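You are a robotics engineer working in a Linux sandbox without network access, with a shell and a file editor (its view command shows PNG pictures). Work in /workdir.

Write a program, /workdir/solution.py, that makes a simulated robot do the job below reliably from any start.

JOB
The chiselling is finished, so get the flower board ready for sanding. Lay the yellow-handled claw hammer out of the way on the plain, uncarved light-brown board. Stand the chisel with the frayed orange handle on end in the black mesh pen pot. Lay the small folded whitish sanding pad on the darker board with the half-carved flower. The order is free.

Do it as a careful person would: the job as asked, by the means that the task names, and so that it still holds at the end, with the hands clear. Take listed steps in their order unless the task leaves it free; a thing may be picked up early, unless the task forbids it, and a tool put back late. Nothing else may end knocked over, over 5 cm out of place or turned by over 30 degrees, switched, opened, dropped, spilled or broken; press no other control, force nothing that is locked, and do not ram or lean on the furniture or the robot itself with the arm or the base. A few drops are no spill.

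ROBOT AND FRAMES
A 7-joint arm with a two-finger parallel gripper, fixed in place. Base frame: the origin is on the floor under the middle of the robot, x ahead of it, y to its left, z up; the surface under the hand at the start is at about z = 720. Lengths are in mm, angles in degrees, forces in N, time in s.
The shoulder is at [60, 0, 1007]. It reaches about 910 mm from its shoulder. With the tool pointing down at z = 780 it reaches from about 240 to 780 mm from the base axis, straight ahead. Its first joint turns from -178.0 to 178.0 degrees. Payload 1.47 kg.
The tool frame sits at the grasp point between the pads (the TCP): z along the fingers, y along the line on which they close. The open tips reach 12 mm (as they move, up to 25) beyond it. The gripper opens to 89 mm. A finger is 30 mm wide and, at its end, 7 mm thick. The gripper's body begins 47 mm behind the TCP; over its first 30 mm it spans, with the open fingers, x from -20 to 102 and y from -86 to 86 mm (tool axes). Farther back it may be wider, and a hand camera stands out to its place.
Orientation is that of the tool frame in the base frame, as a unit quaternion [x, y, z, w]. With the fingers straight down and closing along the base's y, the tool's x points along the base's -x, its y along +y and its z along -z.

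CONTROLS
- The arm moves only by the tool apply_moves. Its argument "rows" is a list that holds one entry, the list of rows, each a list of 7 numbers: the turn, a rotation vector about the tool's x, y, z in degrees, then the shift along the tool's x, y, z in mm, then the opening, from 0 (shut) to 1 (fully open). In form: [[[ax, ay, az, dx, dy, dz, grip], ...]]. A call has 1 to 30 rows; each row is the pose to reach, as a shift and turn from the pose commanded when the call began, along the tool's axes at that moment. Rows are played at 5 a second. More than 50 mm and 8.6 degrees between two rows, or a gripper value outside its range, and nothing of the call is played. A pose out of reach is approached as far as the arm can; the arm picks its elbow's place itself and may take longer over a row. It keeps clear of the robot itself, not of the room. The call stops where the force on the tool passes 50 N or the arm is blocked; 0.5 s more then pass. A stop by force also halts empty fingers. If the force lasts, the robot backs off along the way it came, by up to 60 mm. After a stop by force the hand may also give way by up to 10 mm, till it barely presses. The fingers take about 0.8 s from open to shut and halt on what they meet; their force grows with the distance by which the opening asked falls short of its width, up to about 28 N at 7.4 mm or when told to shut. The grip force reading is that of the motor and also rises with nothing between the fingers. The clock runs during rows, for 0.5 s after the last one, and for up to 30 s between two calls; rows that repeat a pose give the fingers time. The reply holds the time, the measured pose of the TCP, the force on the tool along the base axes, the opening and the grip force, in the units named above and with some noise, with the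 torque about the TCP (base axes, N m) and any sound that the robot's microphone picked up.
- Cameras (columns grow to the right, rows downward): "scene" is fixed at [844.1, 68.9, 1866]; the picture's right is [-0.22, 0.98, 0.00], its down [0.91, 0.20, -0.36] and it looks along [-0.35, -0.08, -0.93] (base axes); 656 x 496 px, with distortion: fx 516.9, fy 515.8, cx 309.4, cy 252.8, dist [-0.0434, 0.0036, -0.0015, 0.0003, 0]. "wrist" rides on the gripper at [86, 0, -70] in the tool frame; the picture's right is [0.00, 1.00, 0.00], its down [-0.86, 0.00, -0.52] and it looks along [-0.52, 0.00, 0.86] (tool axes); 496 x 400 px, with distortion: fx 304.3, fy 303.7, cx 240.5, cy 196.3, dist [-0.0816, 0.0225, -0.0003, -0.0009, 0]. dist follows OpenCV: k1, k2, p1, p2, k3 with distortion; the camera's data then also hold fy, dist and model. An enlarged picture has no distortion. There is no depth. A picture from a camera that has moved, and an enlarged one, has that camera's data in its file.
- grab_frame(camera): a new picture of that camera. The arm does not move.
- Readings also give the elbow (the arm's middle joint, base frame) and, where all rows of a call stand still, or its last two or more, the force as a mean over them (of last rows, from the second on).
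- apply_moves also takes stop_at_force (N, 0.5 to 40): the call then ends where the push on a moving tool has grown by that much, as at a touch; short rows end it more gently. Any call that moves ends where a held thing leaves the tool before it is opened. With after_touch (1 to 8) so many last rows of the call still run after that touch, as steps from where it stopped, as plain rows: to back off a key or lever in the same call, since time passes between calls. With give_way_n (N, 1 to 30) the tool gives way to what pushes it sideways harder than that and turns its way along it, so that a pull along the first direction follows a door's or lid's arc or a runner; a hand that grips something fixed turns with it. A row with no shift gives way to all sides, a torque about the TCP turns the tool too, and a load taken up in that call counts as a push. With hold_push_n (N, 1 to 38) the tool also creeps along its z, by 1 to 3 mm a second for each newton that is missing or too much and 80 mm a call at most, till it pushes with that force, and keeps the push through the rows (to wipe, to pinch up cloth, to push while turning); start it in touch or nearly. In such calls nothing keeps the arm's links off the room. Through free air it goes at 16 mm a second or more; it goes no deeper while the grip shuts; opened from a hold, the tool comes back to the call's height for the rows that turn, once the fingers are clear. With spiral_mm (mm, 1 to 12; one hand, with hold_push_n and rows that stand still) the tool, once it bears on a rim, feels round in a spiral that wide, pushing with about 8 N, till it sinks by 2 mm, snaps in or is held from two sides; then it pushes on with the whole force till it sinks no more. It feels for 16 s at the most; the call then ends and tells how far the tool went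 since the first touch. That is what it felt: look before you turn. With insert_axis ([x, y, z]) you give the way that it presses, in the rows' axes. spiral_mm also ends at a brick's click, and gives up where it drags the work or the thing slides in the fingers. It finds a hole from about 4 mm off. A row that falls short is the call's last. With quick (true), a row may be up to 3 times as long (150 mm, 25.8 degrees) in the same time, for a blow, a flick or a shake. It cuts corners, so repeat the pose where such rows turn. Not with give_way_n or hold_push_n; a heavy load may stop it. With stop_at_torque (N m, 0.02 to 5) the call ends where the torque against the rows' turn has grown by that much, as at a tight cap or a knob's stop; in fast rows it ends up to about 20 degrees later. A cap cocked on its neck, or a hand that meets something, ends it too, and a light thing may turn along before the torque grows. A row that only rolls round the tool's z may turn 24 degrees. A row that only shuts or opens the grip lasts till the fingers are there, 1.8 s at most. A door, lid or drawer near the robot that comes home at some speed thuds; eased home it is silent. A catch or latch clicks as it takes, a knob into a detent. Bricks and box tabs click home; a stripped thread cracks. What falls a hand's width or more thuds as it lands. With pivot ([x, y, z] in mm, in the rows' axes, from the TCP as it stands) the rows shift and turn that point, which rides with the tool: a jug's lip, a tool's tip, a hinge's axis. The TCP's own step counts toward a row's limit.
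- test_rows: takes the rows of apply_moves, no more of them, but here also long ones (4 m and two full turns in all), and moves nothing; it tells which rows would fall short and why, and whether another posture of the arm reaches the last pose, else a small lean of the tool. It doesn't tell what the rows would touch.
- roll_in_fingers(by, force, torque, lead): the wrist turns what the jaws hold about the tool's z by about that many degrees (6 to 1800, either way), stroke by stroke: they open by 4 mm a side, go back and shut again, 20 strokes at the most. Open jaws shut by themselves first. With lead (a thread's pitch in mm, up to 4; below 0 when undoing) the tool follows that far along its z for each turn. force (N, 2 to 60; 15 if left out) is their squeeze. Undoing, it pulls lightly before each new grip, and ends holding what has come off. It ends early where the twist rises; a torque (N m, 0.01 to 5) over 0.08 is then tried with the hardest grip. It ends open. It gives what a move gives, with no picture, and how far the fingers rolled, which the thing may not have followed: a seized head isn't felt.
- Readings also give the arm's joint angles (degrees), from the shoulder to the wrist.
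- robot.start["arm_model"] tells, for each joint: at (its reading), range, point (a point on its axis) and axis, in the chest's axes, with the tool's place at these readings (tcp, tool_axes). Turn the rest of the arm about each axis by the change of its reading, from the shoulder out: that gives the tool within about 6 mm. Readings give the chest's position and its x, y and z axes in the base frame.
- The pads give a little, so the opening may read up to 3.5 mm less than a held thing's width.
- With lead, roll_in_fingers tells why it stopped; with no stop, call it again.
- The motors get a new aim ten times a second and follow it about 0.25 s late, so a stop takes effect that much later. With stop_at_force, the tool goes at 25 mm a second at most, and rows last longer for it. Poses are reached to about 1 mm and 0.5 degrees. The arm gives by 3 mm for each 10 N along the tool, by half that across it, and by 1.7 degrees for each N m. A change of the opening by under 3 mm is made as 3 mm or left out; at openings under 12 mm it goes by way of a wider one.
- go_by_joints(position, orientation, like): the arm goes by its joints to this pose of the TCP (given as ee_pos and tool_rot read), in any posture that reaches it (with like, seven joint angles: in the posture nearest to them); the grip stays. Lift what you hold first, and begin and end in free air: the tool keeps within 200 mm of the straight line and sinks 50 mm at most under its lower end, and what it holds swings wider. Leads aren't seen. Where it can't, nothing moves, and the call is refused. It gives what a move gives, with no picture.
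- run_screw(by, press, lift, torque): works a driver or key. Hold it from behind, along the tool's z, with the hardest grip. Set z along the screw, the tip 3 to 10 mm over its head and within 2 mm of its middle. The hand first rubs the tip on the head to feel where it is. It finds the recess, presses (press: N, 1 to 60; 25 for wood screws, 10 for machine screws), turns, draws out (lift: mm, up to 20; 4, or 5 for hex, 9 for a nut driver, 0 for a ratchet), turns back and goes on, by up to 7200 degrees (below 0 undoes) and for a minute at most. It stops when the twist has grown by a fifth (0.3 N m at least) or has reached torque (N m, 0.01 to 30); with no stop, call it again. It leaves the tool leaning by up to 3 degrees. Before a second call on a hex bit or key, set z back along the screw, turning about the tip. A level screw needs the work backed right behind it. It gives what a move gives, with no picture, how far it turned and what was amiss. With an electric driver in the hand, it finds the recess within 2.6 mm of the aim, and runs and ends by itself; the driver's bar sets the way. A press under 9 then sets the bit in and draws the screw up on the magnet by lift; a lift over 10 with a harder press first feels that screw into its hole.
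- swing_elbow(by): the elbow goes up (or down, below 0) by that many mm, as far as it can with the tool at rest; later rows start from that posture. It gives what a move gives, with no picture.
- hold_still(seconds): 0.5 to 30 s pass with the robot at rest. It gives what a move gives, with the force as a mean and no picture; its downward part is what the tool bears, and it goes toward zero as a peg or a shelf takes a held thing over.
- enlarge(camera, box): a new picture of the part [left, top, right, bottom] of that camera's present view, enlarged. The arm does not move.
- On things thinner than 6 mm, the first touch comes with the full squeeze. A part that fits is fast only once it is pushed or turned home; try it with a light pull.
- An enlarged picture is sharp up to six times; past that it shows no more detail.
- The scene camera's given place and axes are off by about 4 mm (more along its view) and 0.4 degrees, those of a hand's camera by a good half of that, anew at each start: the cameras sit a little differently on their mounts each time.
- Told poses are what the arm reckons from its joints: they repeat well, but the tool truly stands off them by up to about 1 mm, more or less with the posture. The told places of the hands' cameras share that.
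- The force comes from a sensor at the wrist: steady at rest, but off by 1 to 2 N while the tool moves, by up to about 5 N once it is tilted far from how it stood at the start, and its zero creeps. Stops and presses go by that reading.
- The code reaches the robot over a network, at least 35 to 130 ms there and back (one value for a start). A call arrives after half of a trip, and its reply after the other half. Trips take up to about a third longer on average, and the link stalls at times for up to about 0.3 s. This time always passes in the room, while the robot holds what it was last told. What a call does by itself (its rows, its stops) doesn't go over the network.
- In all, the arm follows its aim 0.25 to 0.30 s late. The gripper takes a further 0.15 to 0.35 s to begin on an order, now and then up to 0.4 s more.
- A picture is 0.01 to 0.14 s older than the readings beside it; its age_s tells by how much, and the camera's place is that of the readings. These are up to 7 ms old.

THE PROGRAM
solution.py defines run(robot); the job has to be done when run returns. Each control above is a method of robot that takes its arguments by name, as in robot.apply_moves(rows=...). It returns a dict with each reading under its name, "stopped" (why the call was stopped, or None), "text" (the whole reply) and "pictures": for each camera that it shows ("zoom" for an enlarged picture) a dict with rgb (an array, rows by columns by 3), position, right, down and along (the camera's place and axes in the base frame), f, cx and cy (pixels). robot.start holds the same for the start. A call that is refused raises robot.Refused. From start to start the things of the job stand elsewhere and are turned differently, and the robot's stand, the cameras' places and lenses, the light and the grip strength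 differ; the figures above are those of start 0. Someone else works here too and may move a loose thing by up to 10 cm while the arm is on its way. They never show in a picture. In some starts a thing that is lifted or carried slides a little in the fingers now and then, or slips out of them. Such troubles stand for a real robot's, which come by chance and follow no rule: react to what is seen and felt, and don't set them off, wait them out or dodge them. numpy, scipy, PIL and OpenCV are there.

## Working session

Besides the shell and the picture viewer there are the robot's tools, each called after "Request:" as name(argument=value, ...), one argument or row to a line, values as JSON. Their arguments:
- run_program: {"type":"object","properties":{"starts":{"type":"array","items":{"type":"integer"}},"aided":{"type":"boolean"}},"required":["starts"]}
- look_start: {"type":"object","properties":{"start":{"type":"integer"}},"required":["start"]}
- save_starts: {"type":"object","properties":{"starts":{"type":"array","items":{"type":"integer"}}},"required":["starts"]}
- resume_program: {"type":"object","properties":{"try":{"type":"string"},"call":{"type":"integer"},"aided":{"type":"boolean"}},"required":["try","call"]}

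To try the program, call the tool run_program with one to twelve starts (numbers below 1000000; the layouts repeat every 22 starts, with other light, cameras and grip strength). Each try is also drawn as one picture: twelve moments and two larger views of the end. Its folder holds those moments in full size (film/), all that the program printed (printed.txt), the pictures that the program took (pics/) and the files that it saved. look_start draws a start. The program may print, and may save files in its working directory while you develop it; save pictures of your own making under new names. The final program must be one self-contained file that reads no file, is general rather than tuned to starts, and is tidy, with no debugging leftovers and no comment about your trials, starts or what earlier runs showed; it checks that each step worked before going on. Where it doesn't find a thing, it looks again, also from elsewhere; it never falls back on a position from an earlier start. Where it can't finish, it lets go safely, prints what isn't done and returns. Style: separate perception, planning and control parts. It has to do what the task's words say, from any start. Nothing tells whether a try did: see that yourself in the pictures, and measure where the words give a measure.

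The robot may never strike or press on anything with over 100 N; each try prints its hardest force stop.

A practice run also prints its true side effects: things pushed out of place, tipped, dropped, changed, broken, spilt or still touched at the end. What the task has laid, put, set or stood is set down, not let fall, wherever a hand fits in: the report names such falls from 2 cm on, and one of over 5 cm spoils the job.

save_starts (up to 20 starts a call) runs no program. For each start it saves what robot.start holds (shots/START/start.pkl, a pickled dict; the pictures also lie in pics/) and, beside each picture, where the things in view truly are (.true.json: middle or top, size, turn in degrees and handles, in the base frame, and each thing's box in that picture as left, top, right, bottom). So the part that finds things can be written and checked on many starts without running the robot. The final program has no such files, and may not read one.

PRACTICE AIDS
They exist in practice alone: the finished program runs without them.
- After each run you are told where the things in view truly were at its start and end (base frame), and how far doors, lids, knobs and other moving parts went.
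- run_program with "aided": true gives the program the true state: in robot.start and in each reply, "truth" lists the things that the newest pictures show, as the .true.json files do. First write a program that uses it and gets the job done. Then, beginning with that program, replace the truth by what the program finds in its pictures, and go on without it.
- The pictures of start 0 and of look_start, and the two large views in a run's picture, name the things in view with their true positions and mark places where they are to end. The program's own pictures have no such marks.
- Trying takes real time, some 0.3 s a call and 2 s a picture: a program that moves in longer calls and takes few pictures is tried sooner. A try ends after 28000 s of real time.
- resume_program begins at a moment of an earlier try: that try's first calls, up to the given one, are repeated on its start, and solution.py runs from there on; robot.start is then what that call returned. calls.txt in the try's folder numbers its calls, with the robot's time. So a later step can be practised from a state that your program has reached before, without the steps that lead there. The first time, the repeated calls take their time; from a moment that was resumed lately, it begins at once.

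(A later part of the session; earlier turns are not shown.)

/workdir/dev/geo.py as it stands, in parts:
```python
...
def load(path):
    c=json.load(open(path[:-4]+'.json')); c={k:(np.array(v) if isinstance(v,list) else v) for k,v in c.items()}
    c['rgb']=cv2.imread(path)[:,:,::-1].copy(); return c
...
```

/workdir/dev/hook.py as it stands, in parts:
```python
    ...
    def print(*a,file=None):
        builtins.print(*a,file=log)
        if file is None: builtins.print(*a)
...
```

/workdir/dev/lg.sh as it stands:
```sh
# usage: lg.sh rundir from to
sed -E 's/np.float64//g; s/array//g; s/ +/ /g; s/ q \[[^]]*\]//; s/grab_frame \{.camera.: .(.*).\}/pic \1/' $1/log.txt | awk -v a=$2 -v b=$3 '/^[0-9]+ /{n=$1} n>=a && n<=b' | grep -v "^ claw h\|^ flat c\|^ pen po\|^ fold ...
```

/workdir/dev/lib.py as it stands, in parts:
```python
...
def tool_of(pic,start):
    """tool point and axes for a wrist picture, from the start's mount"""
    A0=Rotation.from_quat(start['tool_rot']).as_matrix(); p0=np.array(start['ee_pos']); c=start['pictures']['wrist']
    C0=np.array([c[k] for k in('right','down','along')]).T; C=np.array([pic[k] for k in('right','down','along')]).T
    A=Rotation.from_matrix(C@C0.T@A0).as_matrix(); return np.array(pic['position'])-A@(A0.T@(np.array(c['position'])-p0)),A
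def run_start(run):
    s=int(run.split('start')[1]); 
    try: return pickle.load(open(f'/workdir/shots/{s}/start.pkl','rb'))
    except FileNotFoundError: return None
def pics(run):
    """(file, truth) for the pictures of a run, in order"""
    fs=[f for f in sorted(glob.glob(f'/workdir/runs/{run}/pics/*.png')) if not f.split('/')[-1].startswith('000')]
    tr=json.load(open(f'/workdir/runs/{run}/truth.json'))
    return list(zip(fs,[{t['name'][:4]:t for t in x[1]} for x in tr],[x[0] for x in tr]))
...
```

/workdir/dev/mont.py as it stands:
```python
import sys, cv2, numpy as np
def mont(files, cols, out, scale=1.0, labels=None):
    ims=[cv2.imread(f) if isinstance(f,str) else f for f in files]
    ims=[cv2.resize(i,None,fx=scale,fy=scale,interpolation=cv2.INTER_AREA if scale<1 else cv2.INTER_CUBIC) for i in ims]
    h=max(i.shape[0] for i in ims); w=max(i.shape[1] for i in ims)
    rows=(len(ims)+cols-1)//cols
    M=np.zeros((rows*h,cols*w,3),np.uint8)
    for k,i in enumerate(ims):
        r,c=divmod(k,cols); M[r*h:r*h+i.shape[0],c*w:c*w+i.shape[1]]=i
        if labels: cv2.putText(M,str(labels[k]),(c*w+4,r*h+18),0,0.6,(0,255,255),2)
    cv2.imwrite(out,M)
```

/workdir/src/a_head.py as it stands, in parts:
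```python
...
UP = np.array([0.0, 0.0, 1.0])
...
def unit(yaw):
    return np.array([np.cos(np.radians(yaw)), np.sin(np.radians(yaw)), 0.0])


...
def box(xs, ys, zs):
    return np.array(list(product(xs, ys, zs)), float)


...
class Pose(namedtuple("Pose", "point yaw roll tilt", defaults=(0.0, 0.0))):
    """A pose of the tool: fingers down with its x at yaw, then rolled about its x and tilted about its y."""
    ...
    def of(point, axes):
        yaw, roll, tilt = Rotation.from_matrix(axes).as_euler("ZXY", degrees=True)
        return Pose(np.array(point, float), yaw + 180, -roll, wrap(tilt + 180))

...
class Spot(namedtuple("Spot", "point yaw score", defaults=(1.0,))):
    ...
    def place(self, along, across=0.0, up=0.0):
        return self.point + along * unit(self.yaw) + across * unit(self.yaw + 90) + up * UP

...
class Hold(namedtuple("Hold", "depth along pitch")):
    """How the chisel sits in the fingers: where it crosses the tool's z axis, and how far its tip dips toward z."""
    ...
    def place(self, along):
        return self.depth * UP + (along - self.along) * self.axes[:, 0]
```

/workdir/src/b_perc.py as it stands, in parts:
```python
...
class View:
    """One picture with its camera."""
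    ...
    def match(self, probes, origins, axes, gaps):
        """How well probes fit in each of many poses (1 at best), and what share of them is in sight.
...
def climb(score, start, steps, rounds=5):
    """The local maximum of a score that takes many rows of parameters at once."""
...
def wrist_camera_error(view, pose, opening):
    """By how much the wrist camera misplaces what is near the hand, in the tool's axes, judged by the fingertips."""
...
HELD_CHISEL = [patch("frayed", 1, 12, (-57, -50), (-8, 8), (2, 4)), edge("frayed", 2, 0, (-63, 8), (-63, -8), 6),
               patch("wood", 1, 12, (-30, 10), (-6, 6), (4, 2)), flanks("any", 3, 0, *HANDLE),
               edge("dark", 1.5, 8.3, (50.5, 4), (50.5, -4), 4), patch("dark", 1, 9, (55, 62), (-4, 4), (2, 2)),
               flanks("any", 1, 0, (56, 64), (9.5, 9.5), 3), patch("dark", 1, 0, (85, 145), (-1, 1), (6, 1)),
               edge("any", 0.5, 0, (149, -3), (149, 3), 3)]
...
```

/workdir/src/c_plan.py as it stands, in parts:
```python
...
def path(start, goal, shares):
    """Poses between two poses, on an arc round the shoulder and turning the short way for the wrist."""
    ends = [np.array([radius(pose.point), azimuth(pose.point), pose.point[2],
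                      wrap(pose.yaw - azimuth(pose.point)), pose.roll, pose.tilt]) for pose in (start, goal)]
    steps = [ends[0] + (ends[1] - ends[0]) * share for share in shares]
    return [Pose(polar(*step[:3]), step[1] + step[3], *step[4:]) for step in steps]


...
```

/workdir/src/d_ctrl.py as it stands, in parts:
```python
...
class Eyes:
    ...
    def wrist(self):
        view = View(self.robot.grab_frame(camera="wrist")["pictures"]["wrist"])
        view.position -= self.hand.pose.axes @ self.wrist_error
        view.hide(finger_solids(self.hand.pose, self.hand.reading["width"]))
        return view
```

Request:
run_program(
  starts=[3,4,5,6],
  aided=true,
)

```text
start 3: the program ran to its end; ended at 156 s after 72 calls; force stops 0; side effects: none; picture: runs/025_start3/film.png
truly, at the start (base frame, mm): claw hammer middle [499.0, 628.0, 734.0], turned 147.0 degrees; practice blank middle [266.0, 740.0, 729.0], turned -135.0 degrees; flat chisel with the frayed handle middle [673.0, 283.0, 734.0], turned 145.0 degrees; pen pot middle [195.0, 444.0, 769.0], turned 20.0 degrees; folded sanding pad middle [606.0, 367.0, 724.0]; half-carved flower board middle [463.0, 305.0, 729.0], turned 135.0 degrees; wood chip middle [-32.0, 612.0, 721.0], turned -60.0 degrees
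truly, at the end (base frame, mm): claw hammer middle [271.0, 757.0, 751.0], turned 135.0 degrees; practice blank middle [266.0, 740.0, 729.0], turned -135.0 degrees; flat chisel with the frayed handle middle [155.0, 453.0, 829.0], turned -27.0 degrees; pen pot middle [182.0, 447.0, 769.0], turned 21.0 degrees; folded sanding pad middle [455.0, 315.0, 742.0]; half-carved flower board middle [463.0, 305.0, 729.0], turned 135.0 degrees
done

start 4: the program ran to its end; ended at 286 s after 133 calls; force stops 0; side effects: none; picture: runs/025_start4/film.png
truly, at the start (base frame, mm): claw hammer middle [499.0, 557.0, 734.0], turned 147.0 degrees; practice blank middle [299.0, 687.0, 729.0], turned -131.0 degrees; flat chisel with the frayed handle middle [673.0, 213.0, 734.0], turned 145.0 degrees; pen pot middle [110.0, 377.0, 769.0], turned -12.0 degrees; folded sanding pad middle [606.0, 296.0, 724.0]; half-carved flower board middle [399.0, 213.0, 729.0], turned -35.0 degrees; wrapped sweet middle [508.0, 441.0, 726.0], turned -175.0 degrees
truly, at the end (base frame, mm): claw hammer middle [308.0, 701.0, 751.0], turned 139.0 degrees; practice blank middle [299.0, 687.0, 729.0], turned -131.0 degrees; flat chisel with the frayed handle middle [95.0, 364.0, 816.0], turned 148.0 degrees; pen pot middle [83.0, 380.0, 769.0], turned -28.0 degrees; folded sanding pad middle [383.0, 225.0, 742.0]; half-carved flower board middle [399.0, 213.0, 729.0], turned -35.0 degrees
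hammer: it slipped out of the fingers
chisel: it slipped out of the fingers
chisel: it slipped out of the fingers
done

start 5: the program ran to its end; ended at 142 s after 72 calls; force stops 0; side effects: none; picture: runs/025_start5/film.png
truly, at the start (base frame, mm): claw hammer middle [697.0, 41.0, 734.0], turned 102.0 degrees; practice blank middle [712.0, 256.0, 729.0], turned -170.0 degrees; flat chisel with the frayed handle middle [578.0, -325.0, 734.0], turned 101.0 degrees; pen pot middle [400.0, 202.0, 769.0], turned -83.0 degrees; folded sanding pad middle [588.0, -219.0, 724.0]; half-carved flower board middle [381.0, -183.0, 729.0], turned 78.0 degrees; wrapped sweet middle [621.0, -48.0, 726.0], turned 140.0 degrees; pink table cover middle [492.0, -225.0, 699.0], its own corners [[868.0, -503.0, 595.0], [868.0, 170.0, 720.0], [247.0, 158.0, 595.0], [214.0, -537.0, 560.0]], 76% lying open
truly, at the end (base frame, mm): claw hammer middle [729.0, 269.0, 752.0], turned 100.0 degrees; practice blank middle [712.0, 256.0, 729.0], turned -170.0 degrees; flat chisel with the frayed handle middle [379.0, 233.0, 830.0], turned -73.0 degrees; pen pot middle [394.0, 210.0, 769.0], turned -84.0 degrees; folded sanding pad middle [383.0, -171.0, 742.0]; half-carved flower board middle [381.0, -183.0, 729.0], turned 78.0 degrees
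done

start 6: the program ran to its end; ended at 153 s after 73 calls; force stops 0; side effects: none; picture: runs/025_start6/film.png
truly, at the start (base frame, mm): claw hammer middle [464.0, 592.0, 734.0], turned 147.0 degrees; practice blank middle [201.0, 632.0, 729.0], turned -131.0 degrees; flat chisel with the frayed handle middle [638.0, 248.0, 734.0], turned 145.0 degrees; pen pot middle [61.0, 412.0, 769.0], turned 44.0 degrees; folded sanding pad middle [571.0, 332.0, 724.0]; half-carved flower board middle [363.0, 256.0, 729.0], turned -51.0 degrees; wrapped sweet middle [473.0, 476.0, 726.0], turned -175.0 degrees
truly, at the end (base frame, mm): claw hammer middle [206.0, 647.0, 752.0], turned 140.0 degrees; practice blank middle [201.0, 632.0, 729.0], turned -131.0 degrees; flat chisel with the frayed handle middle [23.0, 411.0, 830.0], turned -4.0 degrees; pen pot middle [50.0, 412.0, 769.0], turned 46.0 degrees; folded sanding pad middle [347.0, 271.0, 742.0]; half-carved flower board middle [363.0, 256.0, 729.0], turned -51.0 degrees
done
```

```bash
cd /workdir; bash dev/lg.sh runs/025_start4 1 133 | sed -E 's/ T \[[^]]*\]//' | grep -v "find ('\(plain\|flower\)" | cut -c1-140
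```

```text
1 go_by t 3.8 [162.6, -386.6, 1060.6] o -75 0 -0 F [0.0, 0.3, 0.0] w 88.8 0.0 
2 pic scene
 find ('hammer', (([493.4, 529.4, 721. ]), 56.6, 0.99))
 find ('chisel', (([715.2, 186.1, 721. ]), 144.6, 0.97))
 find ('pad', (([622.9, 287.9, 721. ]), 142.9, 0.96))
 find ('pot', (([117.4, 377.5, 721. ]), 0.0, 0.92))
 standing_chisel (([0., 0., 1.]), 16, 0.0)
3 go_by t 12.3 [394.0, 399.0, 1059.9] o 57 0 -0 F [-0.2, 0.3, 0.3] w 88.8 0.0 
4 apply 9 t 15.6 [460.3, 480.9, 869.0] o 57 0 -0 F [-0.2, -0.1, 0.2] w 46.1 0.0 
5 pic wrist
 find ('hammer', (([489.3, 529.6, 721. ]), 56.2, 0.98))
6 apply 3 t 17.2 [456.8, 480.4, 793.8] o 56 -0 0 F [-0.2, 0.2, 0.3] w 46.1 0.1 
7 pic wrist
 find ('hammer', (([489.9, 530.2, 721. ]), 56.2, 0.89))
8 apply 2 t 18.6 [457.9, 481.2, 784.4] o 57 0 -0 F [0.0, 0.2, 0.3] w 46.1 0.0 
9 apply 12 5 t 21.6 [456.7, 480.8, 748.7] o 56 0 0 F [0.0, 0.4, 0.3] w 46.1 0.1 
10 apply 3 t 23.5 [456.4, 481.0, 748.3] o 56 0 0 F [-1.0, 0.8, 0.6] w 27.6 28.1 
11 apply 8 t 25.7 [456.6, 482.1, 799.1] o 56 0 0 F [0.0, 0.2, 0.0] w 0.0 21.4 stopped in row 8: the held thing left the tool; the commanded 
hammer: it slipped out of the fingers
12 apply 1 t 26.9 [456.6, 482.0, 799.0] o 56 0 0 F [-0.3, 0.1, 0.0] w 12.0 0.1 
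13 apply 9 t 29.4 [456.4, 481.7, 869.4] o 56 0 0 F [0.2, 0.4, 0.2] w 12.0 0.1 
14 apply 9 t 31.9 [390.6, 401.1, 1059.3] o 56 0 0 F [-0.2, 0.1, -0.4] w 12.0 0.1 
15 go_by t 35.3 [162.9, -386.7, 1060.4] o -75 -0 0 F [-0.2, 0.3, 0.0] w 12.0 0.0 
16 pic scene
 find ('hammer', (([491.3, 530.9, 721. ]), 56.2, 0.99))
 find ('chisel', (([711.1, 186.4, 721. ]), 144.6, 0.97))
 find ('pad', (([618.8, 288.1, 721. ]), 142.9, 0.96))
 find ('pot', (([113.7, 377.5, 721. ]), 0.0, 0.92))
 standing_chisel (([0., 0., 1.]), 16, 0.0)
17 go_by t 43.9 [392.0, 399.7, 1059.7] o 56 0 0 F [0.0, 0.3, -0.3] w 12.0 0.2 
18 apply 9 t 47.1 [458.1, 481.7, 869.2] o 56 -0 -0 F [0.0, 0.3, -0.4] w 46.1 0.0 
19 pic wrist
 find ('hammer', (([491.4, 530.6, 721. ]), 55.8, 0.98))
20 apply 3 t 49.0 [458.0, 482.8, 793.5] o 56 -0 0 F [0.1, 0.8, -0.1] w 46.1 0.1 
21 pic wrist
 find ('hammer', (([491.4, 531.4, 721. ]), 56.0, 0.89))
22 apply 2 t 50.3 [458.5, 482.0, 784.4] o 56 0 0 F [0.2, -0.1, 0.1] w 46.1 0.0 
23 apply 12 5 t 53.4 [458.5, 482.4, 748.4] o 56 -0 -0 F [-0.1, 0.1, 0.3] w 46.1 0.1 
24 apply 3 t 55.3 [458.3, 482.8, 748.8] o 56 -0 -0 F [-0.8, 0.5, 0.1] w 27.6 28.1 
25 apply 8 t 57.6 [458.3, 482.4, 798.3] o 56 -0 -0 F [-0.2, 0.6, -6.3] w 27.6 28.2 
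26 pic scene
 find ('pot', (([114. , 377.1, 721. ]), 0.0, 0.92))
27 apply 16 t 61.8 [254.6, 633.9, 797.8] o 48 -0 -0 F [0.2, 0.1, -5.7] w 27.6 27.8 
28 pic scene
 has_moved ('plain board', False)
29 apply 2 t 63.1 [256.1, 633.5, 791.3] o 48 0 -0 F [0.9, 2.4, -0.5] w 27.6 27.8 
30 apply 22 10 t 68.0 [253.8, 631.6, 770.5] o 49 0 -0 F [-0.5, -0.1, -3.2] w 28.0 27.8 stopped in row 22: the force on the tool changed by a
31 apply 2 t 69.7 [254.0, 632.0, 770.6] o 49 0 0 F [-0.4, 0.1, 0.0] w 50.0 0.0 
32 apply 7 t 71.8 [254.6, 631.5, 815.4] o 49 0 0 F [0.0, 0.4, 0.1] w 50.0 0.1 
33 apply 11 t 74.7 [212.3, 497.7, 1060.5] o 49 0 0 F [0.0, 0.2, 0.3] w 50.0 0.1 
34 go_by t 79.1 [164.2, -386.6, 1059.7] o -75 0 -0 F [0.2, 0.6, 0.4] w 50.0 0.0 
35 pic scene
 find ('hammer', (([294.8, 673.6, 721. ]), 47.5, 0.96))
 find ('chisel', (([711.1, 185.9, 721. ]), 144.4, 0.97))
 find ('pad', (([618.8, 287.7, 721. ]), 142.9, 0.96))
 find ('pot', (([113.7, 377.5, 721. ]), 0.0, 0.91))
 standing_chisel (([0., 0., 1.]), 16, 0.0)
36 go_by t 86.6 [558.9, 147.5, 1059.6] o -36 -0 -0 F [0.3, 0.3, -0.1] w 50.0 0.1 
37 apply 9 t 89.1 [692.6, 189.0, 868.3] o -36 0 0 F [-0.3, 0.4, 0.2] w 47.2 0.0 
38 pic wrist
 find ('chisel', (([708.9, 185.9, 721. ]), 144.9, 0.95))
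39 apply 3 t 90.7 [698.4, 189.6, 794.0] o -35 0 -0 F [0.1, 0.5, 0.0] w 47.2 0.1 
40 pic wrist
 find ('chisel', (([709.3, 185.8, 721. ]), 145.1, 0.92))
41 apply 2 t 92.2 [702.4, 190.6, 783.5] o -35 0 -0 F [-0.2, 0.8, -0.3] w 47.2 0.1 
42 apply 12 5 t 95.2 [701.9, 191.5, 748.7] o -35 0 0 F [-0.2, 0.4, 0.4] w 47.2 0.0 
43 apply 3 t 97.1 [701.7, 191.6, 748.3] o -35 0 0 F [-0.5, 0.3, 0.6] w 29.5 28.1 
44 pic wrist
 held_chisel (([12.8, 9.5, 2.7]), ([12.8, 9.5, 2.7]))
45 apply 8 t 99.6 [701.8, 191.3, 798.1] o -35 0 0 F [-0.1, 0.5, -1.2] w 29.5 27.6 
46 apply 16 t 103.3 [602.1, 246.1, 803.3] o 36 0 0 F [-0.2, 0.7, 0.1] w 0.0 21.6 stopped in row 16: the held thing left the tool; the comman
chisel: it slipped out of the fingers
47 apply 1 t 104.8 [601.8, 246.2, 803.5] o 36 0 0 F [0.0, 0.5, 0.1] w 12.0 0.1 
48 apply 9 t 107.3 [601.7, 245.8, 873.7] o 36 0 0 F [0.5, 0.1, 0.2] w 12.0 0.1 
49 apply 8 t 109.7 [533.4, 215.1, 1059.4] o 36 0 0 F [-0.1, 0.4, -0.4] w 12.0 0.0 
50 go_by t 113.0 [164.4, -386.4, 1059.7] o -75 0 0 F [0.1, 0.1, -0.3] w 12.0 0.0 
51 pic scene
 find ('hammer', (([292.6, 673.4, 721. ]), 47.8, 0.96))
 find ('chisel', (([637.6, 240.4, 721. ]), -149.4, 0.89))
 find ('pad', (([ 45.2, -320. , 721. ]), 64.0, 0.66))
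 find ('pot', (([111.2, 377.5, 721. ]), 0.0, 0.92))
 standing_chisel (([0., 0., 1.]), 16, 0.0)
52 go_by t 120.2 [540.1, 198.5, 1060.5] o 31 0 0 F [0.2, 0.5, 0.1] w 12.0 0.0 
53 apply 9 t 122.7 [630.2, 235.7, 867.7] o 31 -0 -0 F [-0.1, 0.2, 0.7] w 48.0 0.1 
54 pic wrist
 find ('chisel', (([634.1, 237.5, 721. ]), -151.6, 0.82))
55 apply 3 t 124.3 [626.4, 233.0, 793.4] o 28 -0 -0 F [-0.2, 0.6, 0.0] w 48.0 0.1 
56 pic wrist
 find ('chisel', (([639.4, 240. , 721. ]), 31.1, 0.86))
57 apply 18 t 129.0 [637.1, 237.7, 831.1] o -53 0 0 F [0.1, 0.2, -0.1] w 40.7 0.0 
58 apply 18 t 133.2 [649.4, 241.5, 868.3] o -134 -0 -0 F [-0.3, 0.4, -0.2] w 40.7 0.1 
59 pic wrist
 find ('chisel', (([639.8, 243.1, 721. ]), -151.5, 0.88))
60 apply 18 t 137.9 [636.6, 237.1, 868.5] o -53 0 -0 F [0.3, 0.5, 0.0] w 44.0 0.1 
61 apply 18 t 142.1 [625.5, 232.9, 868.4] o 28 -0 -0 F [0.0, 0.7, 0.2] w 44.0 0.1 
62 pic wrist
 find ('chisel', (([633.9, 237.3, 721. ]), -151.9, 0.81))
63 apply 3 t 143.8 [625.8, 233.2, 793.2] o 28 -0 -0 F [0.6, 0.1, 0.0] w 48.0 0.0 
64 pic wrist
 find ('chisel', (([630.4, 236.6, 721. ]), -151.5, 0.83))
65 apply 2 t 145.2 [622.8, 231.9, 783.5] o 28 0 0 F [0.3, 0.4, 0.2] w 48.0 0.1 
66 apply 12 5 t 148.3 [622.5, 232.6, 747.8] o 28 -0 -0 F [0.0, 0.8, 0.0] w 48.0 0.1 
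67 apply 3 t 150.2 [622.4, 232.7, 747.9] o 28 -0 -0 F [-0.2, 1.1, 0.1] w 28.8 28.5 
68 pic wrist
 held_chisel (([12.4, 8.9, 3.2]), ([ 12.4, 18.9, -12.8]))
69 apply 8 t 152.4 [622.2, 231.9, 796.9] o 28 -0 -0 F [0.0, 0.5, 0.0] w 0.0 23.1 stopped in row 8: the held thing left the tool; the command
chisel: it slipped out of the fingers
70 apply 1 t 153.9 [622.1, 231.9, 797.0] o 28 -0 -0 F [0.0, 0.6, 0.0] w 12.0 0.1 
71 apply 9 t 156.4 [622.3, 232.1, 867.0] o 28 -0 -0 F [0.4, 0.7, 0.0] w 12.0 0.1 
72 apply 8 t 158.8 [540.2, 198.6, 1060.0] o 28 -0 -0 F [0.0, 0.6, -0.2] w 12.0 0.1 
73 go_by t 161.8 [163.1, -386.4, 1060.1] o -75 -0 0 F [0.4, 0.6, 0.4] w 12.0 0.0 
74 pic scene
 find ('hammer', (([289. , 670.4, 721. ]), 47.6, 0.96))
 find ('chisel', (([636.4, 237.2, 721. ]), -149.9, 0.89))
 find ('pad', (([ 41.9, -323. , 721. ]), 64.0, 0.66))
 find ('pot', (([108.1, 374.3, 721. ]), 0.0, 0.91))
 standing_chisel (([0., 0., 1.]), 16, 0.0)
75 go_by t 169.5 [541.4, 196.0, 1059.7] o 30 0 -0 F [0.1, 0.6, 0.0] w 12.0 0.1 
76 apply 9 t 172.7 [629.1, 233.5, 868.9] o 30 -0 0 F [-0.1, 0.6, 0.2] w 48.0 0.1 
77 pic wrist
 find ('chisel', (([636.5, 237.5, 721. ]), -152.2, 0.85))
78 apply 3 t 174.4 [629.3, 232.5, 793.7] o 28 -0 -0 F [0.3, 1.1, 0.3] w 48.0 0.0 
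79 pic wrist
 find ('chisel', (([633.2, 237. , 721. ]), -151.6, 0.85))
80 apply 2 t 175.8 [624.7, 232.3, 782.5] o 28 -0 0 F [0.4, 0.4, -0.1] w 48.0 0.1 
81 apply 12 5 t 178.9 [625.6, 232.0, 749.1] o 29 -0 0 F [0.1, 0.5, -0.1] w 48.0 0.1 
82 apply 3 t 180.8 [625.6, 231.9, 749.0] o 29 -0 0 F [0.2, 0.5, 0.2] w 29.3 27.8 
83 pic wrist
 held_chisel (([13.5, 9.1, 3. ]), ([ 13.5, 18.6, -12. ]))
84 apply 8 t 183.2 [625.9, 232.1, 799.0] o 29 -0 0 F [0.1, 0.5, -0.8] w 29.3 27.4 
85 apply 17 t 187.3 [497.6, 280.5, 806.5] o 107 -0 0 F [0.3, 0.5, -0.9] w 28.8 27.5 
86 apply 15 t 191.0 [312.0, 348.4, 930.5] o 130 0 50 F [1.3, 0.7, -2.3] w 28.8 27.8 
87 pic wrist
 held_chisel (([13.5, 9.1, 3. ]), ([ 13.5, 19.1, -10.3]))
 find ('pot', (([107.1, 377.4, 721. ]), 0.0, 0.77))
88 apply 14 t 194.7 [176.6, 369.1, 972.0] o 173 0 96 F [2.8, 0.4, -0.3] w 28.8 27.2 
89 apply 5 t 196.4 [101.8, 377.3, 972.4] o 173 0 96 F [2.5, 0.5, -0.4] w 28.8 28.0 
90 apply 20 4 t 198.5 [101.9, 378.0, 946.7] o 173 -0 96 F [2.6, 0.6, 0.4] w 28.8 28.1 stopped in row 7: the force on the tool changed by as 
91 apply 2 t 199.6 [102.9, 377.3, 972.1] o 173 0 96 F [2.3, 0.4, -0.8] w 28.8 27.7 
92 apply 5 t 201.4 [176.9, 369.0, 972.4] o 173 0 96 F [2.8, 0.3, -1.1] w 28.8 27.4 
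93 apply 14 t 204.9 [310.6, 353.1, 931.5] o 130 -0 50 F [1.0, 0.7, -1.9] w 28.8 28.0 
94 pic wrist
 held_chisel (([ 13.5, 19.1, -10.3]), ([13.5, 17.8, -1.3]))
 find ('pot', (([106.6, 376.6, 721. ]), 0.0, 0.85))
95 apply 13 t 208.3 [175.7, 368.6, 975.5] o 173 -0 87 F [2.4, 0.1, -0.8] w 28.8 28.2 
96 apply 5 t 210.0 [102.1, 377.2, 975.4] o 173 -0 87 F [2.6, 0.0, -0.6] w 28.8 28.6 
97 apply 20 4 t 214.7 [102.2, 377.0, 878.8] o 173 0 87 F [2.3, 0.7, -0.8] w 28.8 28.1 
98 pic wrist
 shows_mesh True
 held_chisel (([13.5, 17.8, -1.3]), ([13.5, 17.8, -1.3]))
99 apply 4 4 t 216.3 [102.2, 376.7, 868.0] o 173 -0 87 F [2.7, 0.1, -0.4] w 28.8 28.3 
100 apply 25 2 t 219.8 [101.3, 377.2, 855.9] o 173 -0 87 F [2.6, -0.1, 1.1] w 28.8 28.2 stopped in row 14: the force on the tool changed by 
101 apply 2 t 220.9 [101.2, 376.9, 858.3] o 173 -0 87 F [2.5, 0.3, -0.7] w 28.8 27.9 
102 apply 10 5 t 223.5 [82.4, 379.6, 858.1] o 173 -0 87 F [2.9, 0.5, -0.5] w 28.8 28.1 
103 apply 7 2 t 225.1 [82.2, 379.5, 856.2] o 173 -0 87 F [2.9, 0.4, 1.1] w 28.8 28.2 stopped in row 4: the force on the tool changed by as m
104 apply 3 t 226.7 [82.3, 379.4, 856.1] o 173 -0 87 F [2.6, 0.3, 0.3] w 36.0 0.7 
105 apply 5 t 229.6 [82.6, 379.3, 855.9] o 173 -0 87 F [2.8, 0.3, 0.2] w 88.8 0.0 
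106 apply 5 5 t 231.3 [83.0, 379.5, 831.5] o 173 -0 87 F [2.6, 0.0, 0.0] w 88.8 0.0 
107 apply 18 t 235.6 [220.8, 362.1, 833.0] o 173 -0 87 F [2.5, 0.1, 0.3] w 88.8 0.0 
108 pic wrist
 standing_chisel (([-15., 19., 1.]), 22, 0.95)
109 apply 9 t 238.2 [220.0, 362.7, 1060.2] o 173 -0 87 F [2.5, 0.2, 0.3] w 88.8 0.1 
110 go_by t 242.4 [164.3, -386.3, 1059.7] o -75 0 0 F [0.3, 0.5, 0.1] w 88.8 0.1 
111 pic scene
 find ('hammer', (([289.2, 670.9, 721. ]), 47.6, 0.96))
 find ('chisel', None)
 find ('pad', (([613.6, 284.7, 721. ]), 143.0, 0.96))
 find ('pot', (([ 80.5, 378.4, 721. ]), 0.0, 0.87))
 standing_chisel (([-15., -28., 1.]), 20, 0.92)
112 go_by t 249.7 [522.7, 236.7, 1060.4] o -37 -0 0 F [0.6, 0.3, -0.2] w 88.8 0.1 
113 apply 9 t 252.9 [613.0, 286.3, 870.5] o -37 -0 0 F [0.1, 0.3, 0.2] w 47.2 0.1 
114 pic wrist
 find ('pad', (([617.8, 285.9, 721. ]), 142.0, 0.99))
115 apply 3 t 254.6 [617.8, 286.4, 793.3] o -38 0 -0 F [0.1, 0.1, 0.3] w 47.2 0.0 
116 pic wrist
 find ('pad', (([619.1, 285. , 721. ]), 142.4, 0.94))
117 apply 2 t 256.0 [619.4, 285.1, 785.2] o -38 -0 0 F [0.7, 0.3, 0.0] w 47.2 0.0 
118 apply 12 5 t 259.0 [619.0, 285.0, 749.9] o -38 -0 0 F [0.1, 0.4, -0.1] w 47.2 0.2 
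119 apply 3 t 260.9 [619.8, 285.0, 750.6] o -38 -0 0 F [0.4, 0.7, 0.6] w 27.2 2.4 
120 apply 3 t 263.0 [619.6, 285.0, 750.9] o -38 -0 -0 F [0.3, 0.4, 1.4] w 26.0 5.2 
121 apply 8 t 265.2 [618.3, 284.9, 800.9] o -38 -0 0 F [0.4, 0.3, -0.4] w 26.0 5.3 
122 pic scene
 find ('pot', (([ 84.9, 379.3, 721. ]), 0.0, 0.87))
123 apply 15 t 269.4 [399.2, 213.9, 800.0] o -35 0 -0 F [0.3, 0.3, -0.1] w 26.0 4.8 
124 pic scene
 has_moved ('flower board', False)
125 apply 2 t 270.6 [399.3, 213.4, 789.5] o -35 -0 -0 F [0.0, 0.2, -0.3] w 26.0 4.4 
126 apply 19 5 t 275.1 [398.1, 214.2, 768.5] o -35 0 -0 F [0.8, -0.1, 1.4] w 26.0 5.0 
127 apply 2 t 276.8 [397.9, 214.2, 768.3] o -35 0 -0 F [0.4, 0.3, -0.3] w 51.2 0.1 
128 apply 2 t 277.9 [397.8, 214.1, 775.4] o -35 0 -0 F [0.4, 0.4, 0.0] w 51.2 0.0 
129 pic wrist
 find ('pad', (([395.3, 215. , 738. ]), 144.0, 0.99))
130 apply 7 t 280.3 [398.5, 214.8, 821.2] o -35 0 -0 F [0.3, 0.7, -0.1] w 51.2 0.0 
131 apply 9 t 282.8 [397.4, 214.7, 1059.8] o -35 0 -0 F [0.2, 0.3, -0.4] w 51.2 0.0 
132 go_by t 285.8 [162.6, -386.3, 1060.2] o -75 0 -0 F [-0.1, 0.5, -0.2] w 51.2 0.0 
133 pic scene
 find ('hammer', (([293.3, 671.9, 721. ]), 47.8, 0.96))
 find ('chisel', None)
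 find ('pad', (([396.2, 208. , 721. ]), 145.8, 0.99))
 find ('pot', (([ 85.8, 378.2, 721. ]), 0.0, 0.87))
 standing_chisel (([-20., -23., 1.]), 20, 0.91)
done
```

```bash
cd /workdir && cat > dev/ch.sh <<'EOF'
# chisel part of logs
for r in "$@"; do echo == $r; grep -B3 -E "held_chisel|shows_mesh|standing_chisel" $r/log.txt | grep -E "held_chisel|shows_mesh|standing_chisel|flat c|^[0-9]+ apply" | sed -E 's/np.float64//g; s/array//g; s/ +/ /g; s/ F \[.*//; s/.*(flat c[^;]*;)[^p]*(pen po[^;]*;).*/   \1 \2/' | cut -c1-120; done
EOF
bash dev/ch.sh runs/025_start3 runs/025_start5 runs/025_start6
```

```text
== runs/025_start3
 standing_chisel (([0., 0., 1.]), 16, 0.0)
 standing_chisel (([0., 0., 1.]), 16, 0.0)
29 apply 3 t 65.8 [701.4, 264.3, 747.7] o -35 0 0
   flat c [673.0, 284.0, 734.0] 146.0 10; pen po [195.0, 444.0, 769.0] 20.0 0;
 held_chisel (([12.2, 9. , 3. ]), ([12.2, 9. , 3. ]))
33 apply 17 t 78.8 [390.3, 384.2, 930.7] o 120 -0 50
   flat c [394.0, 378.0, 893.0] -60.0 59; pen po [195.0, 444.0, 769.0] 20.0 0;
 held_chisel (([12.2, 9. , 3. ]), ([12.2, 13.5, 9. ]))
37 apply 20 4 t 88.2 [183.1, 443.2, 884.9] o 164 0 77
   flat c [173.0, 446.0, 847.0] -19.0 85; pen po [195.0, 444.0, 769.0] 20.0 0;
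 shows_mesh True
 held_chisel (([12.2, 13.5, 9. ]), ([12.2, 13.5, 9. ]))
47 apply 18 t 108.5 [298.8, 408.6, 843.9] o 164 0 77
   flat c [155.0, 453.0, 829.0] -27.0 84; pen po [182.0, 447.0, 769.0] 21.0 0;
 standing_chisel (([-17., 4., 1.]), 9, 1.0)
 standing_chisel (([-34., 0., 1.]), 3, 0.96)
 standing_chisel (([-34., 0., 1.]), 4, 0.96)
== runs/025_start5
 standing_chisel (([0., 0., 1.]), 16, 0.0)
 standing_chisel (([0., 0., 1.]), 16, 0.0)
29 apply 3 t 56.3 [584.0, -358.7, 747.7] o -79 -0 0
   flat c [578.0, -325.0, 734.0] 100.0 12; pen po [400.0, 202.0, 769.0] -83.0 0;
 held_chisel (([12.2, 9.1, 3.1]), ([12.2, 9.1, 3.1]))
33 apply 15 t 68.8 [506.0, 34.7, 930.8] o 79 -0 50
   flat c [504.0, 23.0, 896.0] -102.0 54; pen po [400.0, 202.0, 769.0] -83.0 0;
 held_chisel (([12.2, 9.1, 3.1]), ([12.2, 9.1, 3.1]))
37 apply 20 4 t 78.1 [393.8, 206.6, 888.4] o 121 0 82
   flat c [388.0, 216.0, 854.0] -62.0 86; pen po [400.0, 202.0, 769.0] -83.0 0;
 shows_mesh True
 held_chisel (([12.2, 9.1, 3.1]), ([12.2, 9.1, 3.1]))
47 apply 18 t 98.6 [455.9, 104.3, 840.1] o 121 -0 82
   flat c [379.0, 233.0, 830.0] -73.0 86; pen po [394.0, 210.0, 769.0] -84.0 0;
 standing_chisel (([-8., 11., 1.]), 8, 1.0)
 standing_chisel (([-18., 30., 1.]), 3, 0.93)
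 standing_chisel (([-16., 27., 1.]), 2, 0.92)
== runs/025_start6
 standing_chisel (([0., 0., 1.]), 16, 0.0)
 standing_chisel (([0., 0., 1.]), 16, 0.0)
29 apply 3 t 62.7 [665.4, 228.5, 748.5] o -35 0 0
   flat c [637.0, 248.0, 734.0] 145.0 6; pen po [61.0, 412.0, 769.0] 44.0 0;
 held_chisel (([13. , 9.2, 3. ]), ([13. , 9.2, 3. ]))
34 apply 16 t 77.0 [260.3, 411.1, 931.5] o 138 0 50
   flat c [268.0, 403.0, 895.0] -43.0 53; pen po [61.0, 412.0, 769.0] 44.0 0;
 held_chisel (([13. , 9.2, 3. ]), ([13. , 9.2, 3. ]))
38 apply 20 4 t 86.5 [52.5, 411.8, 888.2] o -180 -0 82
   flat c [43.0, 411.0, 852.0] -2.0 85; pen po [61.0, 412.0, 769.0] 44.0 0;
 shows_mesh True
 held_chisel (([13. , 9.2, 3. ]), ([13. , 9.2, 3. ]))
48 apply 18 t 107.7 [172.4, 412.1, 841.0] o -180 -0 82
   flat c [23.0, 411.0, 830.0] -3.0 85; pen po [50.0, 412.0, 769.0] 46.0 0;
 standing_chisel (([-34., 0., 1.]), 3, 0.99)
 standing_chisel (([-25., -2., 1.]), 2, 0.92)
 standing_chisel (([-26., -5., 1.]), 3, 0.92)
```

```bash
cd /workdir && python3 - <<'EOF'
exec(open('dev/lib.py').read())
L={n:(f,t) for f,t,n in pics('025_start4')}
for n in (44,51,56,68,74,83,87,94,98,108):
    t=L[n][1]; print(n,[(k,t[k]['centre'],t[k].get('yaw'),t[k].get('tilt'),t[k].get('foot_top_z')) for k in('flat','pen ') if k in t])
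s=cv2.imread(L[51][0])
mont([s[:400,:496]]+[L[n][0] for n in (54,56,68,83,87,94,98,108)],3,'dev/a.png',1,[51,54,56,68,83,87,94,98,108])
EOF
```

```text
44 [('flat', [673.0, 212.0, 734.0], 145.0, 6, [708.0, 761.0]), ('pen ', [110.0, 377.0, 769.0], -12.0, 0, [720.0, 818.0])]
51 [('flat', [599.0, 220.0, 743.0], -152.0, 114, [714.0, 771.0]), ('pen ', [110.0, 377.0, 769.0], -12.0, 0, [720.0, 818.0])]
56 [('flat', [599.0, 220.0, 743.0], -152.0, 114, [714.0, 771.0]), ('pen ', [110.0, 377.0, 769.0], -12.0, 0, [720.0, 818.0])]
68 [('flat', [599.0, 220.0, 743.0], -152.0, 114, [714.0, 772.0]), ('pen ', [110.0, 377.0, 769.0], -12.0, 0, [720.0, 818.0])]
74 [('flat', [601.0, 221.0, 743.0], -152.0, 116, [714.0, 772.0]), ('pen ', [110.0, 377.0, 769.0], -12.0, 0, [720.0, 818.0])]
83 [('flat', [602.0, 220.0, 743.0], -152.0, 120, [713.0, 772.0]), ('pen ', [110.0, 377.0, 769.0], -12.0, 0, [720.0, 818.0])]
87 [('flat', [318.0, 342.0, 905.0], -51.0, 109, [805.0, 1004.0]), ('pen ', [110.0, 377.0, 769.0], -12.0, 0, [720.0, 818.0])]
94 [('flat', [315.0, 348.0, 904.0], -50.0, 107, [801.0, 1006.0]), ('pen ', [109.0, 377.0, 769.0], -12.0, 0, [720.0, 818.0])]
98 [('flat', [91.0, 378.0, 853.0], -171.0, 89, [746.0, 959.0]), ('pen ', [109.0, 377.0, 769.0], -12.0, 0, [720.0, 818.0])]
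108 [('flat', [95.0, 363.0, 816.0], 148.0, 60, [713.0, 919.0]), ('pen ', [83.0, 380.0, 769.0], -28.0, 0, [720.0, 818.0])]
```

View /workdir/dev/a.png

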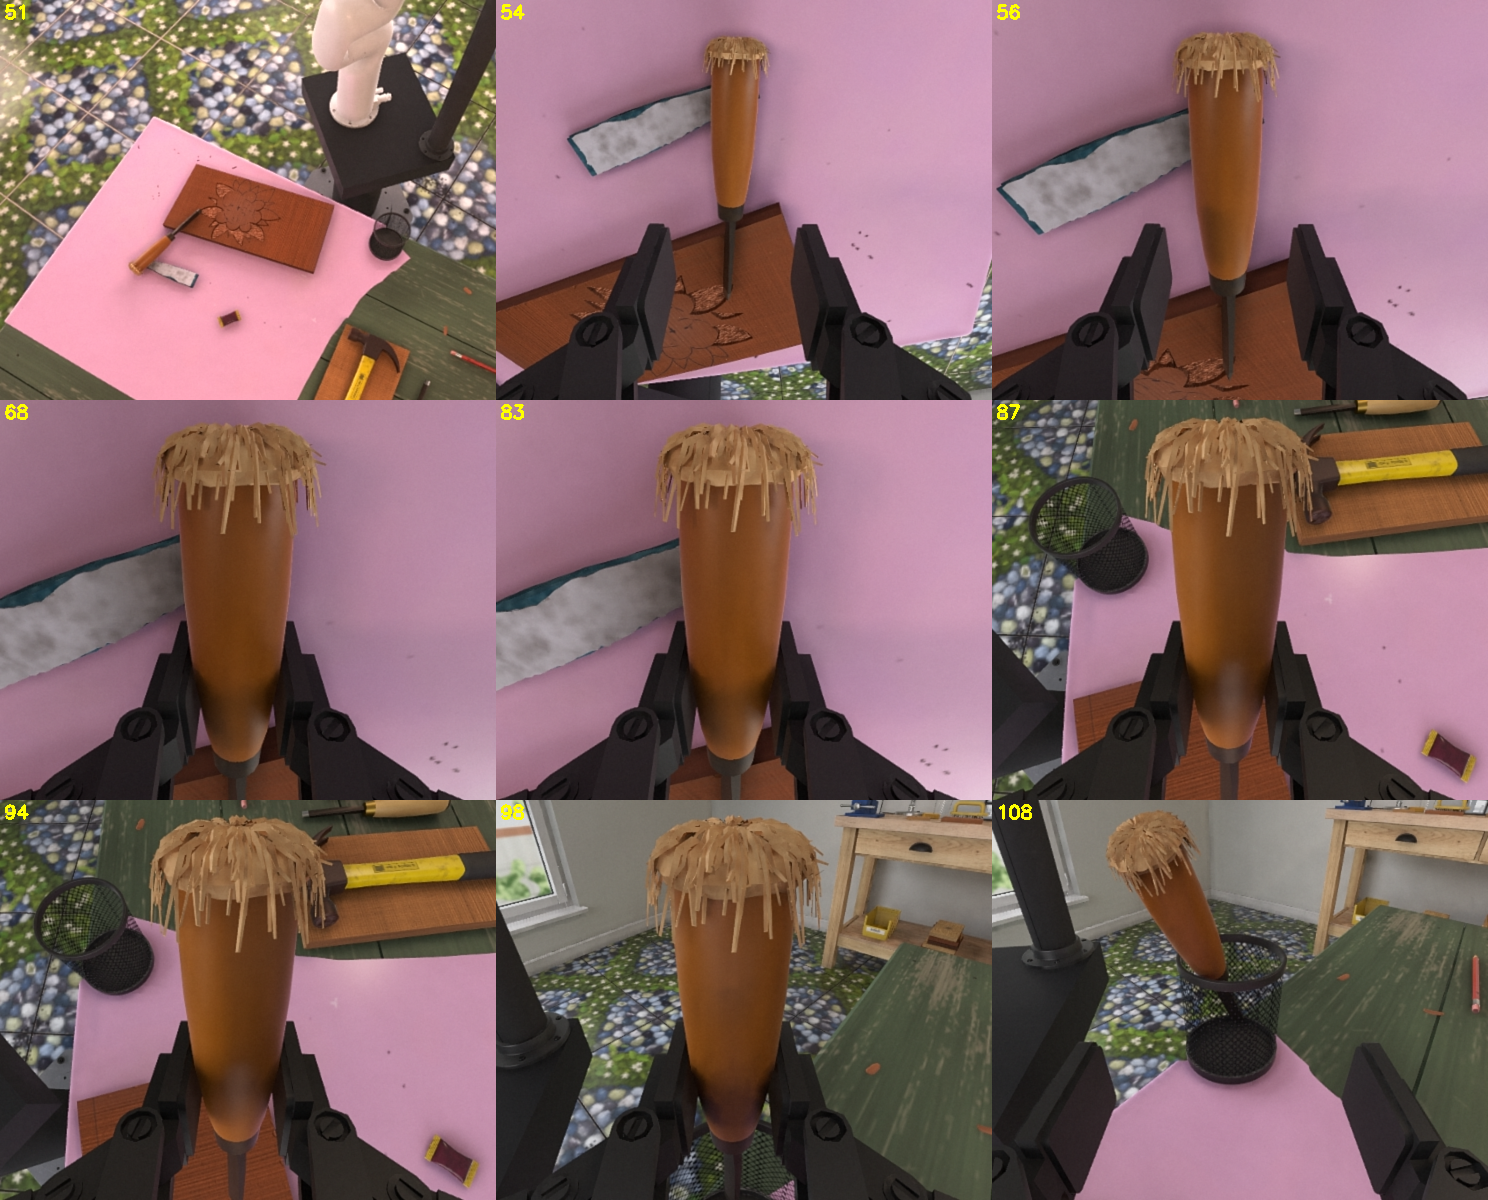

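```bash
cd /workdir && cat > dev/heldset.py <<'EOF'
exec(open('dev/lib.py').read())
import os
def start_of(run):
    f=f'runs/{run}/start.pkl'
    return pickle.load(open(f,'rb')) if os.path.exists(f) else run_start(run)
ERR={}
def prep(f,run):
    st=start_of(run); pic=load(f); p,A=tool_of(pic,st)
    if run not in ERR: ERR[run]=wrist_camera_error(View(st['pictures']['wrist']),Pose.of(st['ee_pos'],Rotation.from_quat(st['tool_rot']).as_matrix()),st['width'])
    pic['position']=np.array(pic['position'])-A@ERR[run]
    return pic,Pose.of(p,A)
S=[]
for run in sorted(os.listdir('runs')):
    if run<'018': continue
    if os.path.exists(f'runs/{run}/truth.json'):
        for f,t,n in pics(run):
            if 'wrist' not in f or 'flat' not in t: continue
            pic,pose=prep(f,run); c=pose.axes.T@(np.array(t['flat']['centre'])-pose.point)
            if abs(c[1])<3 and -60<c[0]<-10 and -5<c[2]<32: S.append((f'{run} {n}',pic,pose,c,t['flat']['tilt']-pose.tilt,t['flat']['foot_top_z']))
    elif run[:3] in('021','022'):
        fs=sorted(glob.glob(f'runs/{run}/pics/*wrist.png')); L=[l for l in open(f'runs/{run}/printed.txt') if 'chisel-pot' in l]
        for f,l in zip(fs,L):
            if l.split()[0]!='held': continue
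            num=lambda s:[float(x) for x in re.findall(r'-?[\d.]+',s)]
            a=num(l.split('out)')[1]); b=num(l.split('tcp-pot')[1]); pic,pose=prep(f,run)
            d=(a[0]-b[0])*unit(pose.yaw)+(a[2]-b[2])*UP
            S.append((f'{run} {f[-13:-10]}',pic,pose,pose.axes.T@d,a[4]-pose.tilt,a[5:7]))
pickle.dump([(a,b,tuple(c),d,e,f) for a,b,c,d,e,f in S],open('dev/held.pkl','wb')); print(len(S))
EOF
python3 dev/heldset.py; cat > dev/t5.py <<'EOF'
exec(open('dev/lib.py').read())
S=pickle.load(open('dev/held.pkl','rb'))
def fit(view,pose,hold=Hold(13,9,3)):
    axes=pose.axes
    def score(rows,gaps):
        holds=[Hold(*row) for row in rows]
        origins=pose.point+np.array([e.place(0) for e in holds])@axes.T
        return view.match(HELD_CHISEL,origins,axes@np.array([e.axes for e in holds]),gaps)[0]
    rows=hold+box(range(-15,10,3),range(-20,16,3),range(-15,25,3))
    best=climb(lambda r:score(r,[0.5,1,2]),rows[np.argmax(score(rows,[1.5,3]))],[1,1,1],rounds=3)
    return Hold(*best),score(best[None],[1.5])[0]
if __name__=='__main__':
  for name,pic,pose,c,pitch,ft in S:
    h,s=fit(View(pic),Pose(*pose)); e=h.place(43)-c
    print(name,'tilt %.0f'%pose[3],'true c',c[[0,2]],'pitch %.1f'%pitch,'| fit',np.array(h),'%.2f'%s,'err c',e[[0,2]],'pitch %.1f'%(h.pitch-pitch))
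EOF
python3 dev/t5.py
```

```text
33
018_start0 34 tilt 50 true c [-33.7  18.1] pitch 6.9 | fit [15. 10.  4.] 0.91 err c [ 0.8 -0.8] pitch -2.9
018_start0 41 tilt 84 true c [-34.3  18. ] pitch 6.1 | fit [14.8 10.   3.5] 0.91 err c [ 1.4 -1.2] pitch -2.6
018_start0 75 tilt 50 true c [-32.9  19.2] pitch 70.2 | fit [15.5 11.   5.5] 0.93 err c [ 1.  -0.7] pitch -64.7
018_start0 82 tilt 82 true c [-33.3  19.7] pitch 5.0 | fit [17.2 10.   2.5] 0.89 err c [ 0.3 -1. ] pitch -2.5
018_start2 33 tilt 50 true c [-35.8  17.5] pitch 2.3 | fit [20.   8.  -3.5] 0.89 err c [0.8 0.3] pitch -5.8
018_start2 40 tilt 89 true c [-35.8  22.3] pitch 3.3 | fit [18.8 10.2  3.5] 0.87 err c [ 3.1 -1.5] pitch 0.2
021_start0 061 tilt 80 true c [-34.6  17.7] pitch 5.9 | fit [12.2 11.   6.2] 0.93 err c [ 2.8 -2. ] pitch 0.3
021_start0 076 tilt 81 true c [-33.3  13.7] pitch 2.7 | fit [15.8 11.  -2.5] 0.92 err c [1.3 0.7] pitch -5.2
021_start0 091 tilt 80 true c [-34.2  14.9] pitch 2.8 | fit [15.  10.8  0.5] 0.93 err c [1.9 0.4] pitch -2.3
021_start0 106 tilt 83 true c [-34.1  14.4] pitch 4.0 | fit [12.8 11.   3. ] 0.93 err c [2.1 0.1] pitch -1.0
021_start0 121 tilt 83 true c [-34.6  15.4] pitch 3.2 | fit [14.  11.   1.5] 0.92 err c [ 2.7 -0.6] pitch -1.7
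021_start0 135 tilt 84 true c [-32.7  14.5] pitch 1.8 | fit [18.5 10.5 -6. ] 0.90 err c [0.4 0.6] pitch -7.8
021_start0 150 tilt 78 true c [-34.9  14.2] pitch 1.9 | fit [14.5 10.8 -0.2] 0.93 err c [2.7 0.2] pitch -2.1
022_start0 064 tilt 79 true c [-35.5  16.7] pitch 6.2 | fit [14.8 10.   3.2] 0.93 err c [ 2.6 -0.1] pitch -3.0
022_start0 082 tilt 82 true c [-31.5  17.4] pitch 3.9 | fit [16.5 13.   1.5] 0.93 err c [ 1.5 -0.1] pitch -2.4
022_start0 101 tilt 82 true c [-34.4  15. ] pitch 2.7 | fit [14.5 11.   0.8] 0.95 err c [ 2.4 -0. ] pitch -2.0
022_start0 119 tilt 82 true c [-40.4  20.7] pitch 4.7 | fit [24.   2.5 -3.5] 0.90 err c [-0.   0.8] pitch -8.2
022_start0 137 tilt 79 true c [-33.9  14. ] pitch 3.2 | fit [13.2 10.8  1. ] 0.92 err c [ 1.7 -0.1] pitch -2.2
025_start3 30 tilt -0 true c [-34.7  14.3] pitch 10.2 | fit [  2.2  11.  -15.2] 0.92 err c [  3.8 -20.5] pitch -25.4
025_start3 34 tilt 50 true c [-33.6  18.8] pitch 8.9 | fit [17.8 11.   2.5] 0.84 err c [1.7 0.4] pitch -6.4
025_start3 38 tilt 77 true c [-34.3  19.9] pitch 8.5 | fit [19.5 10.   1.5] 0.91 err c [1.3 0.5] pitch -7.0
025_start4 44 tilt 0 true c [-36.2  13.9] pitch 5.6 | fit [17.8  7.5 -4.8] 0.92 err c [0.8 0.9] pitch -10.3
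025_start4 68 tilt -0 true c [-26.5   4.8] pitch 114.1 | fit [ 8. 18. -6.] 0.92 err c [1.7 0.6] pitch -120.1
025_start4 83 tilt 0 true c [-26.6   5.7] pitch 119.9 | fit [ 4.5 22.  -1.5] 0.89 err c [ 5.6 -1.8] pitch -121.4
025_start4 87 tilt 50 true c [-24.5  10.6] pitch 58.9 | fit [11.  18.5 -0.5] 0.88 err c [0.  0.1] pitch -59.4
025_start4 94 tilt 50 true c [-24.4  13.3] pitch 57.2 | fit [11.  19.   4.8] 0.89 err c [ 0.4 -0.3] pitch -52.4
025_start4 98 tilt 87 true c [-24.4  13.5] pitch 2.3 | fit [11.2 19.   5.5] 0.91 err c [0.5 0. ] pitch 3.2
025_start5 30 tilt 0 true c [-33.3  14.1] pitch 12.0 | fit [  3.5  11.  -13.8] 0.91 err c [  2.3 -18.2] pitch -25.7
025_start5 34 tilt 50 true c [-32.7  13.8] pitch 3.8 | fit [13.5 10.2  0.2] 0.96 err c [-0.  -0.1] pitch -3.6
025_start5 38 tilt 82 true c [-31.1  16.3] pitch 4.0 | fit [14.8 11.5  1.5] 0.92 err c [-0.4 -0.7] pitch -2.5
025_start6 30 tilt 0 true c [-33.6  14.5] pitch 6.0 | fit [14.2 10.5  0.2] 0.94 err c [ 1.1 -0.2] pitch -5.7
025_start6 35 tilt 50 true c [-34.6  14.6] pitch 3.0 | fit [16. 10. -2.] 0.91 err c [1.6 0.3] pitch -5.0
025_start6 39 tilt 82 true c [-33.7  14.2] pitch 2.6 | fit [15.5 10.2 -1.5] 0.93 err c [1.  0.4] pitch -4.1
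```

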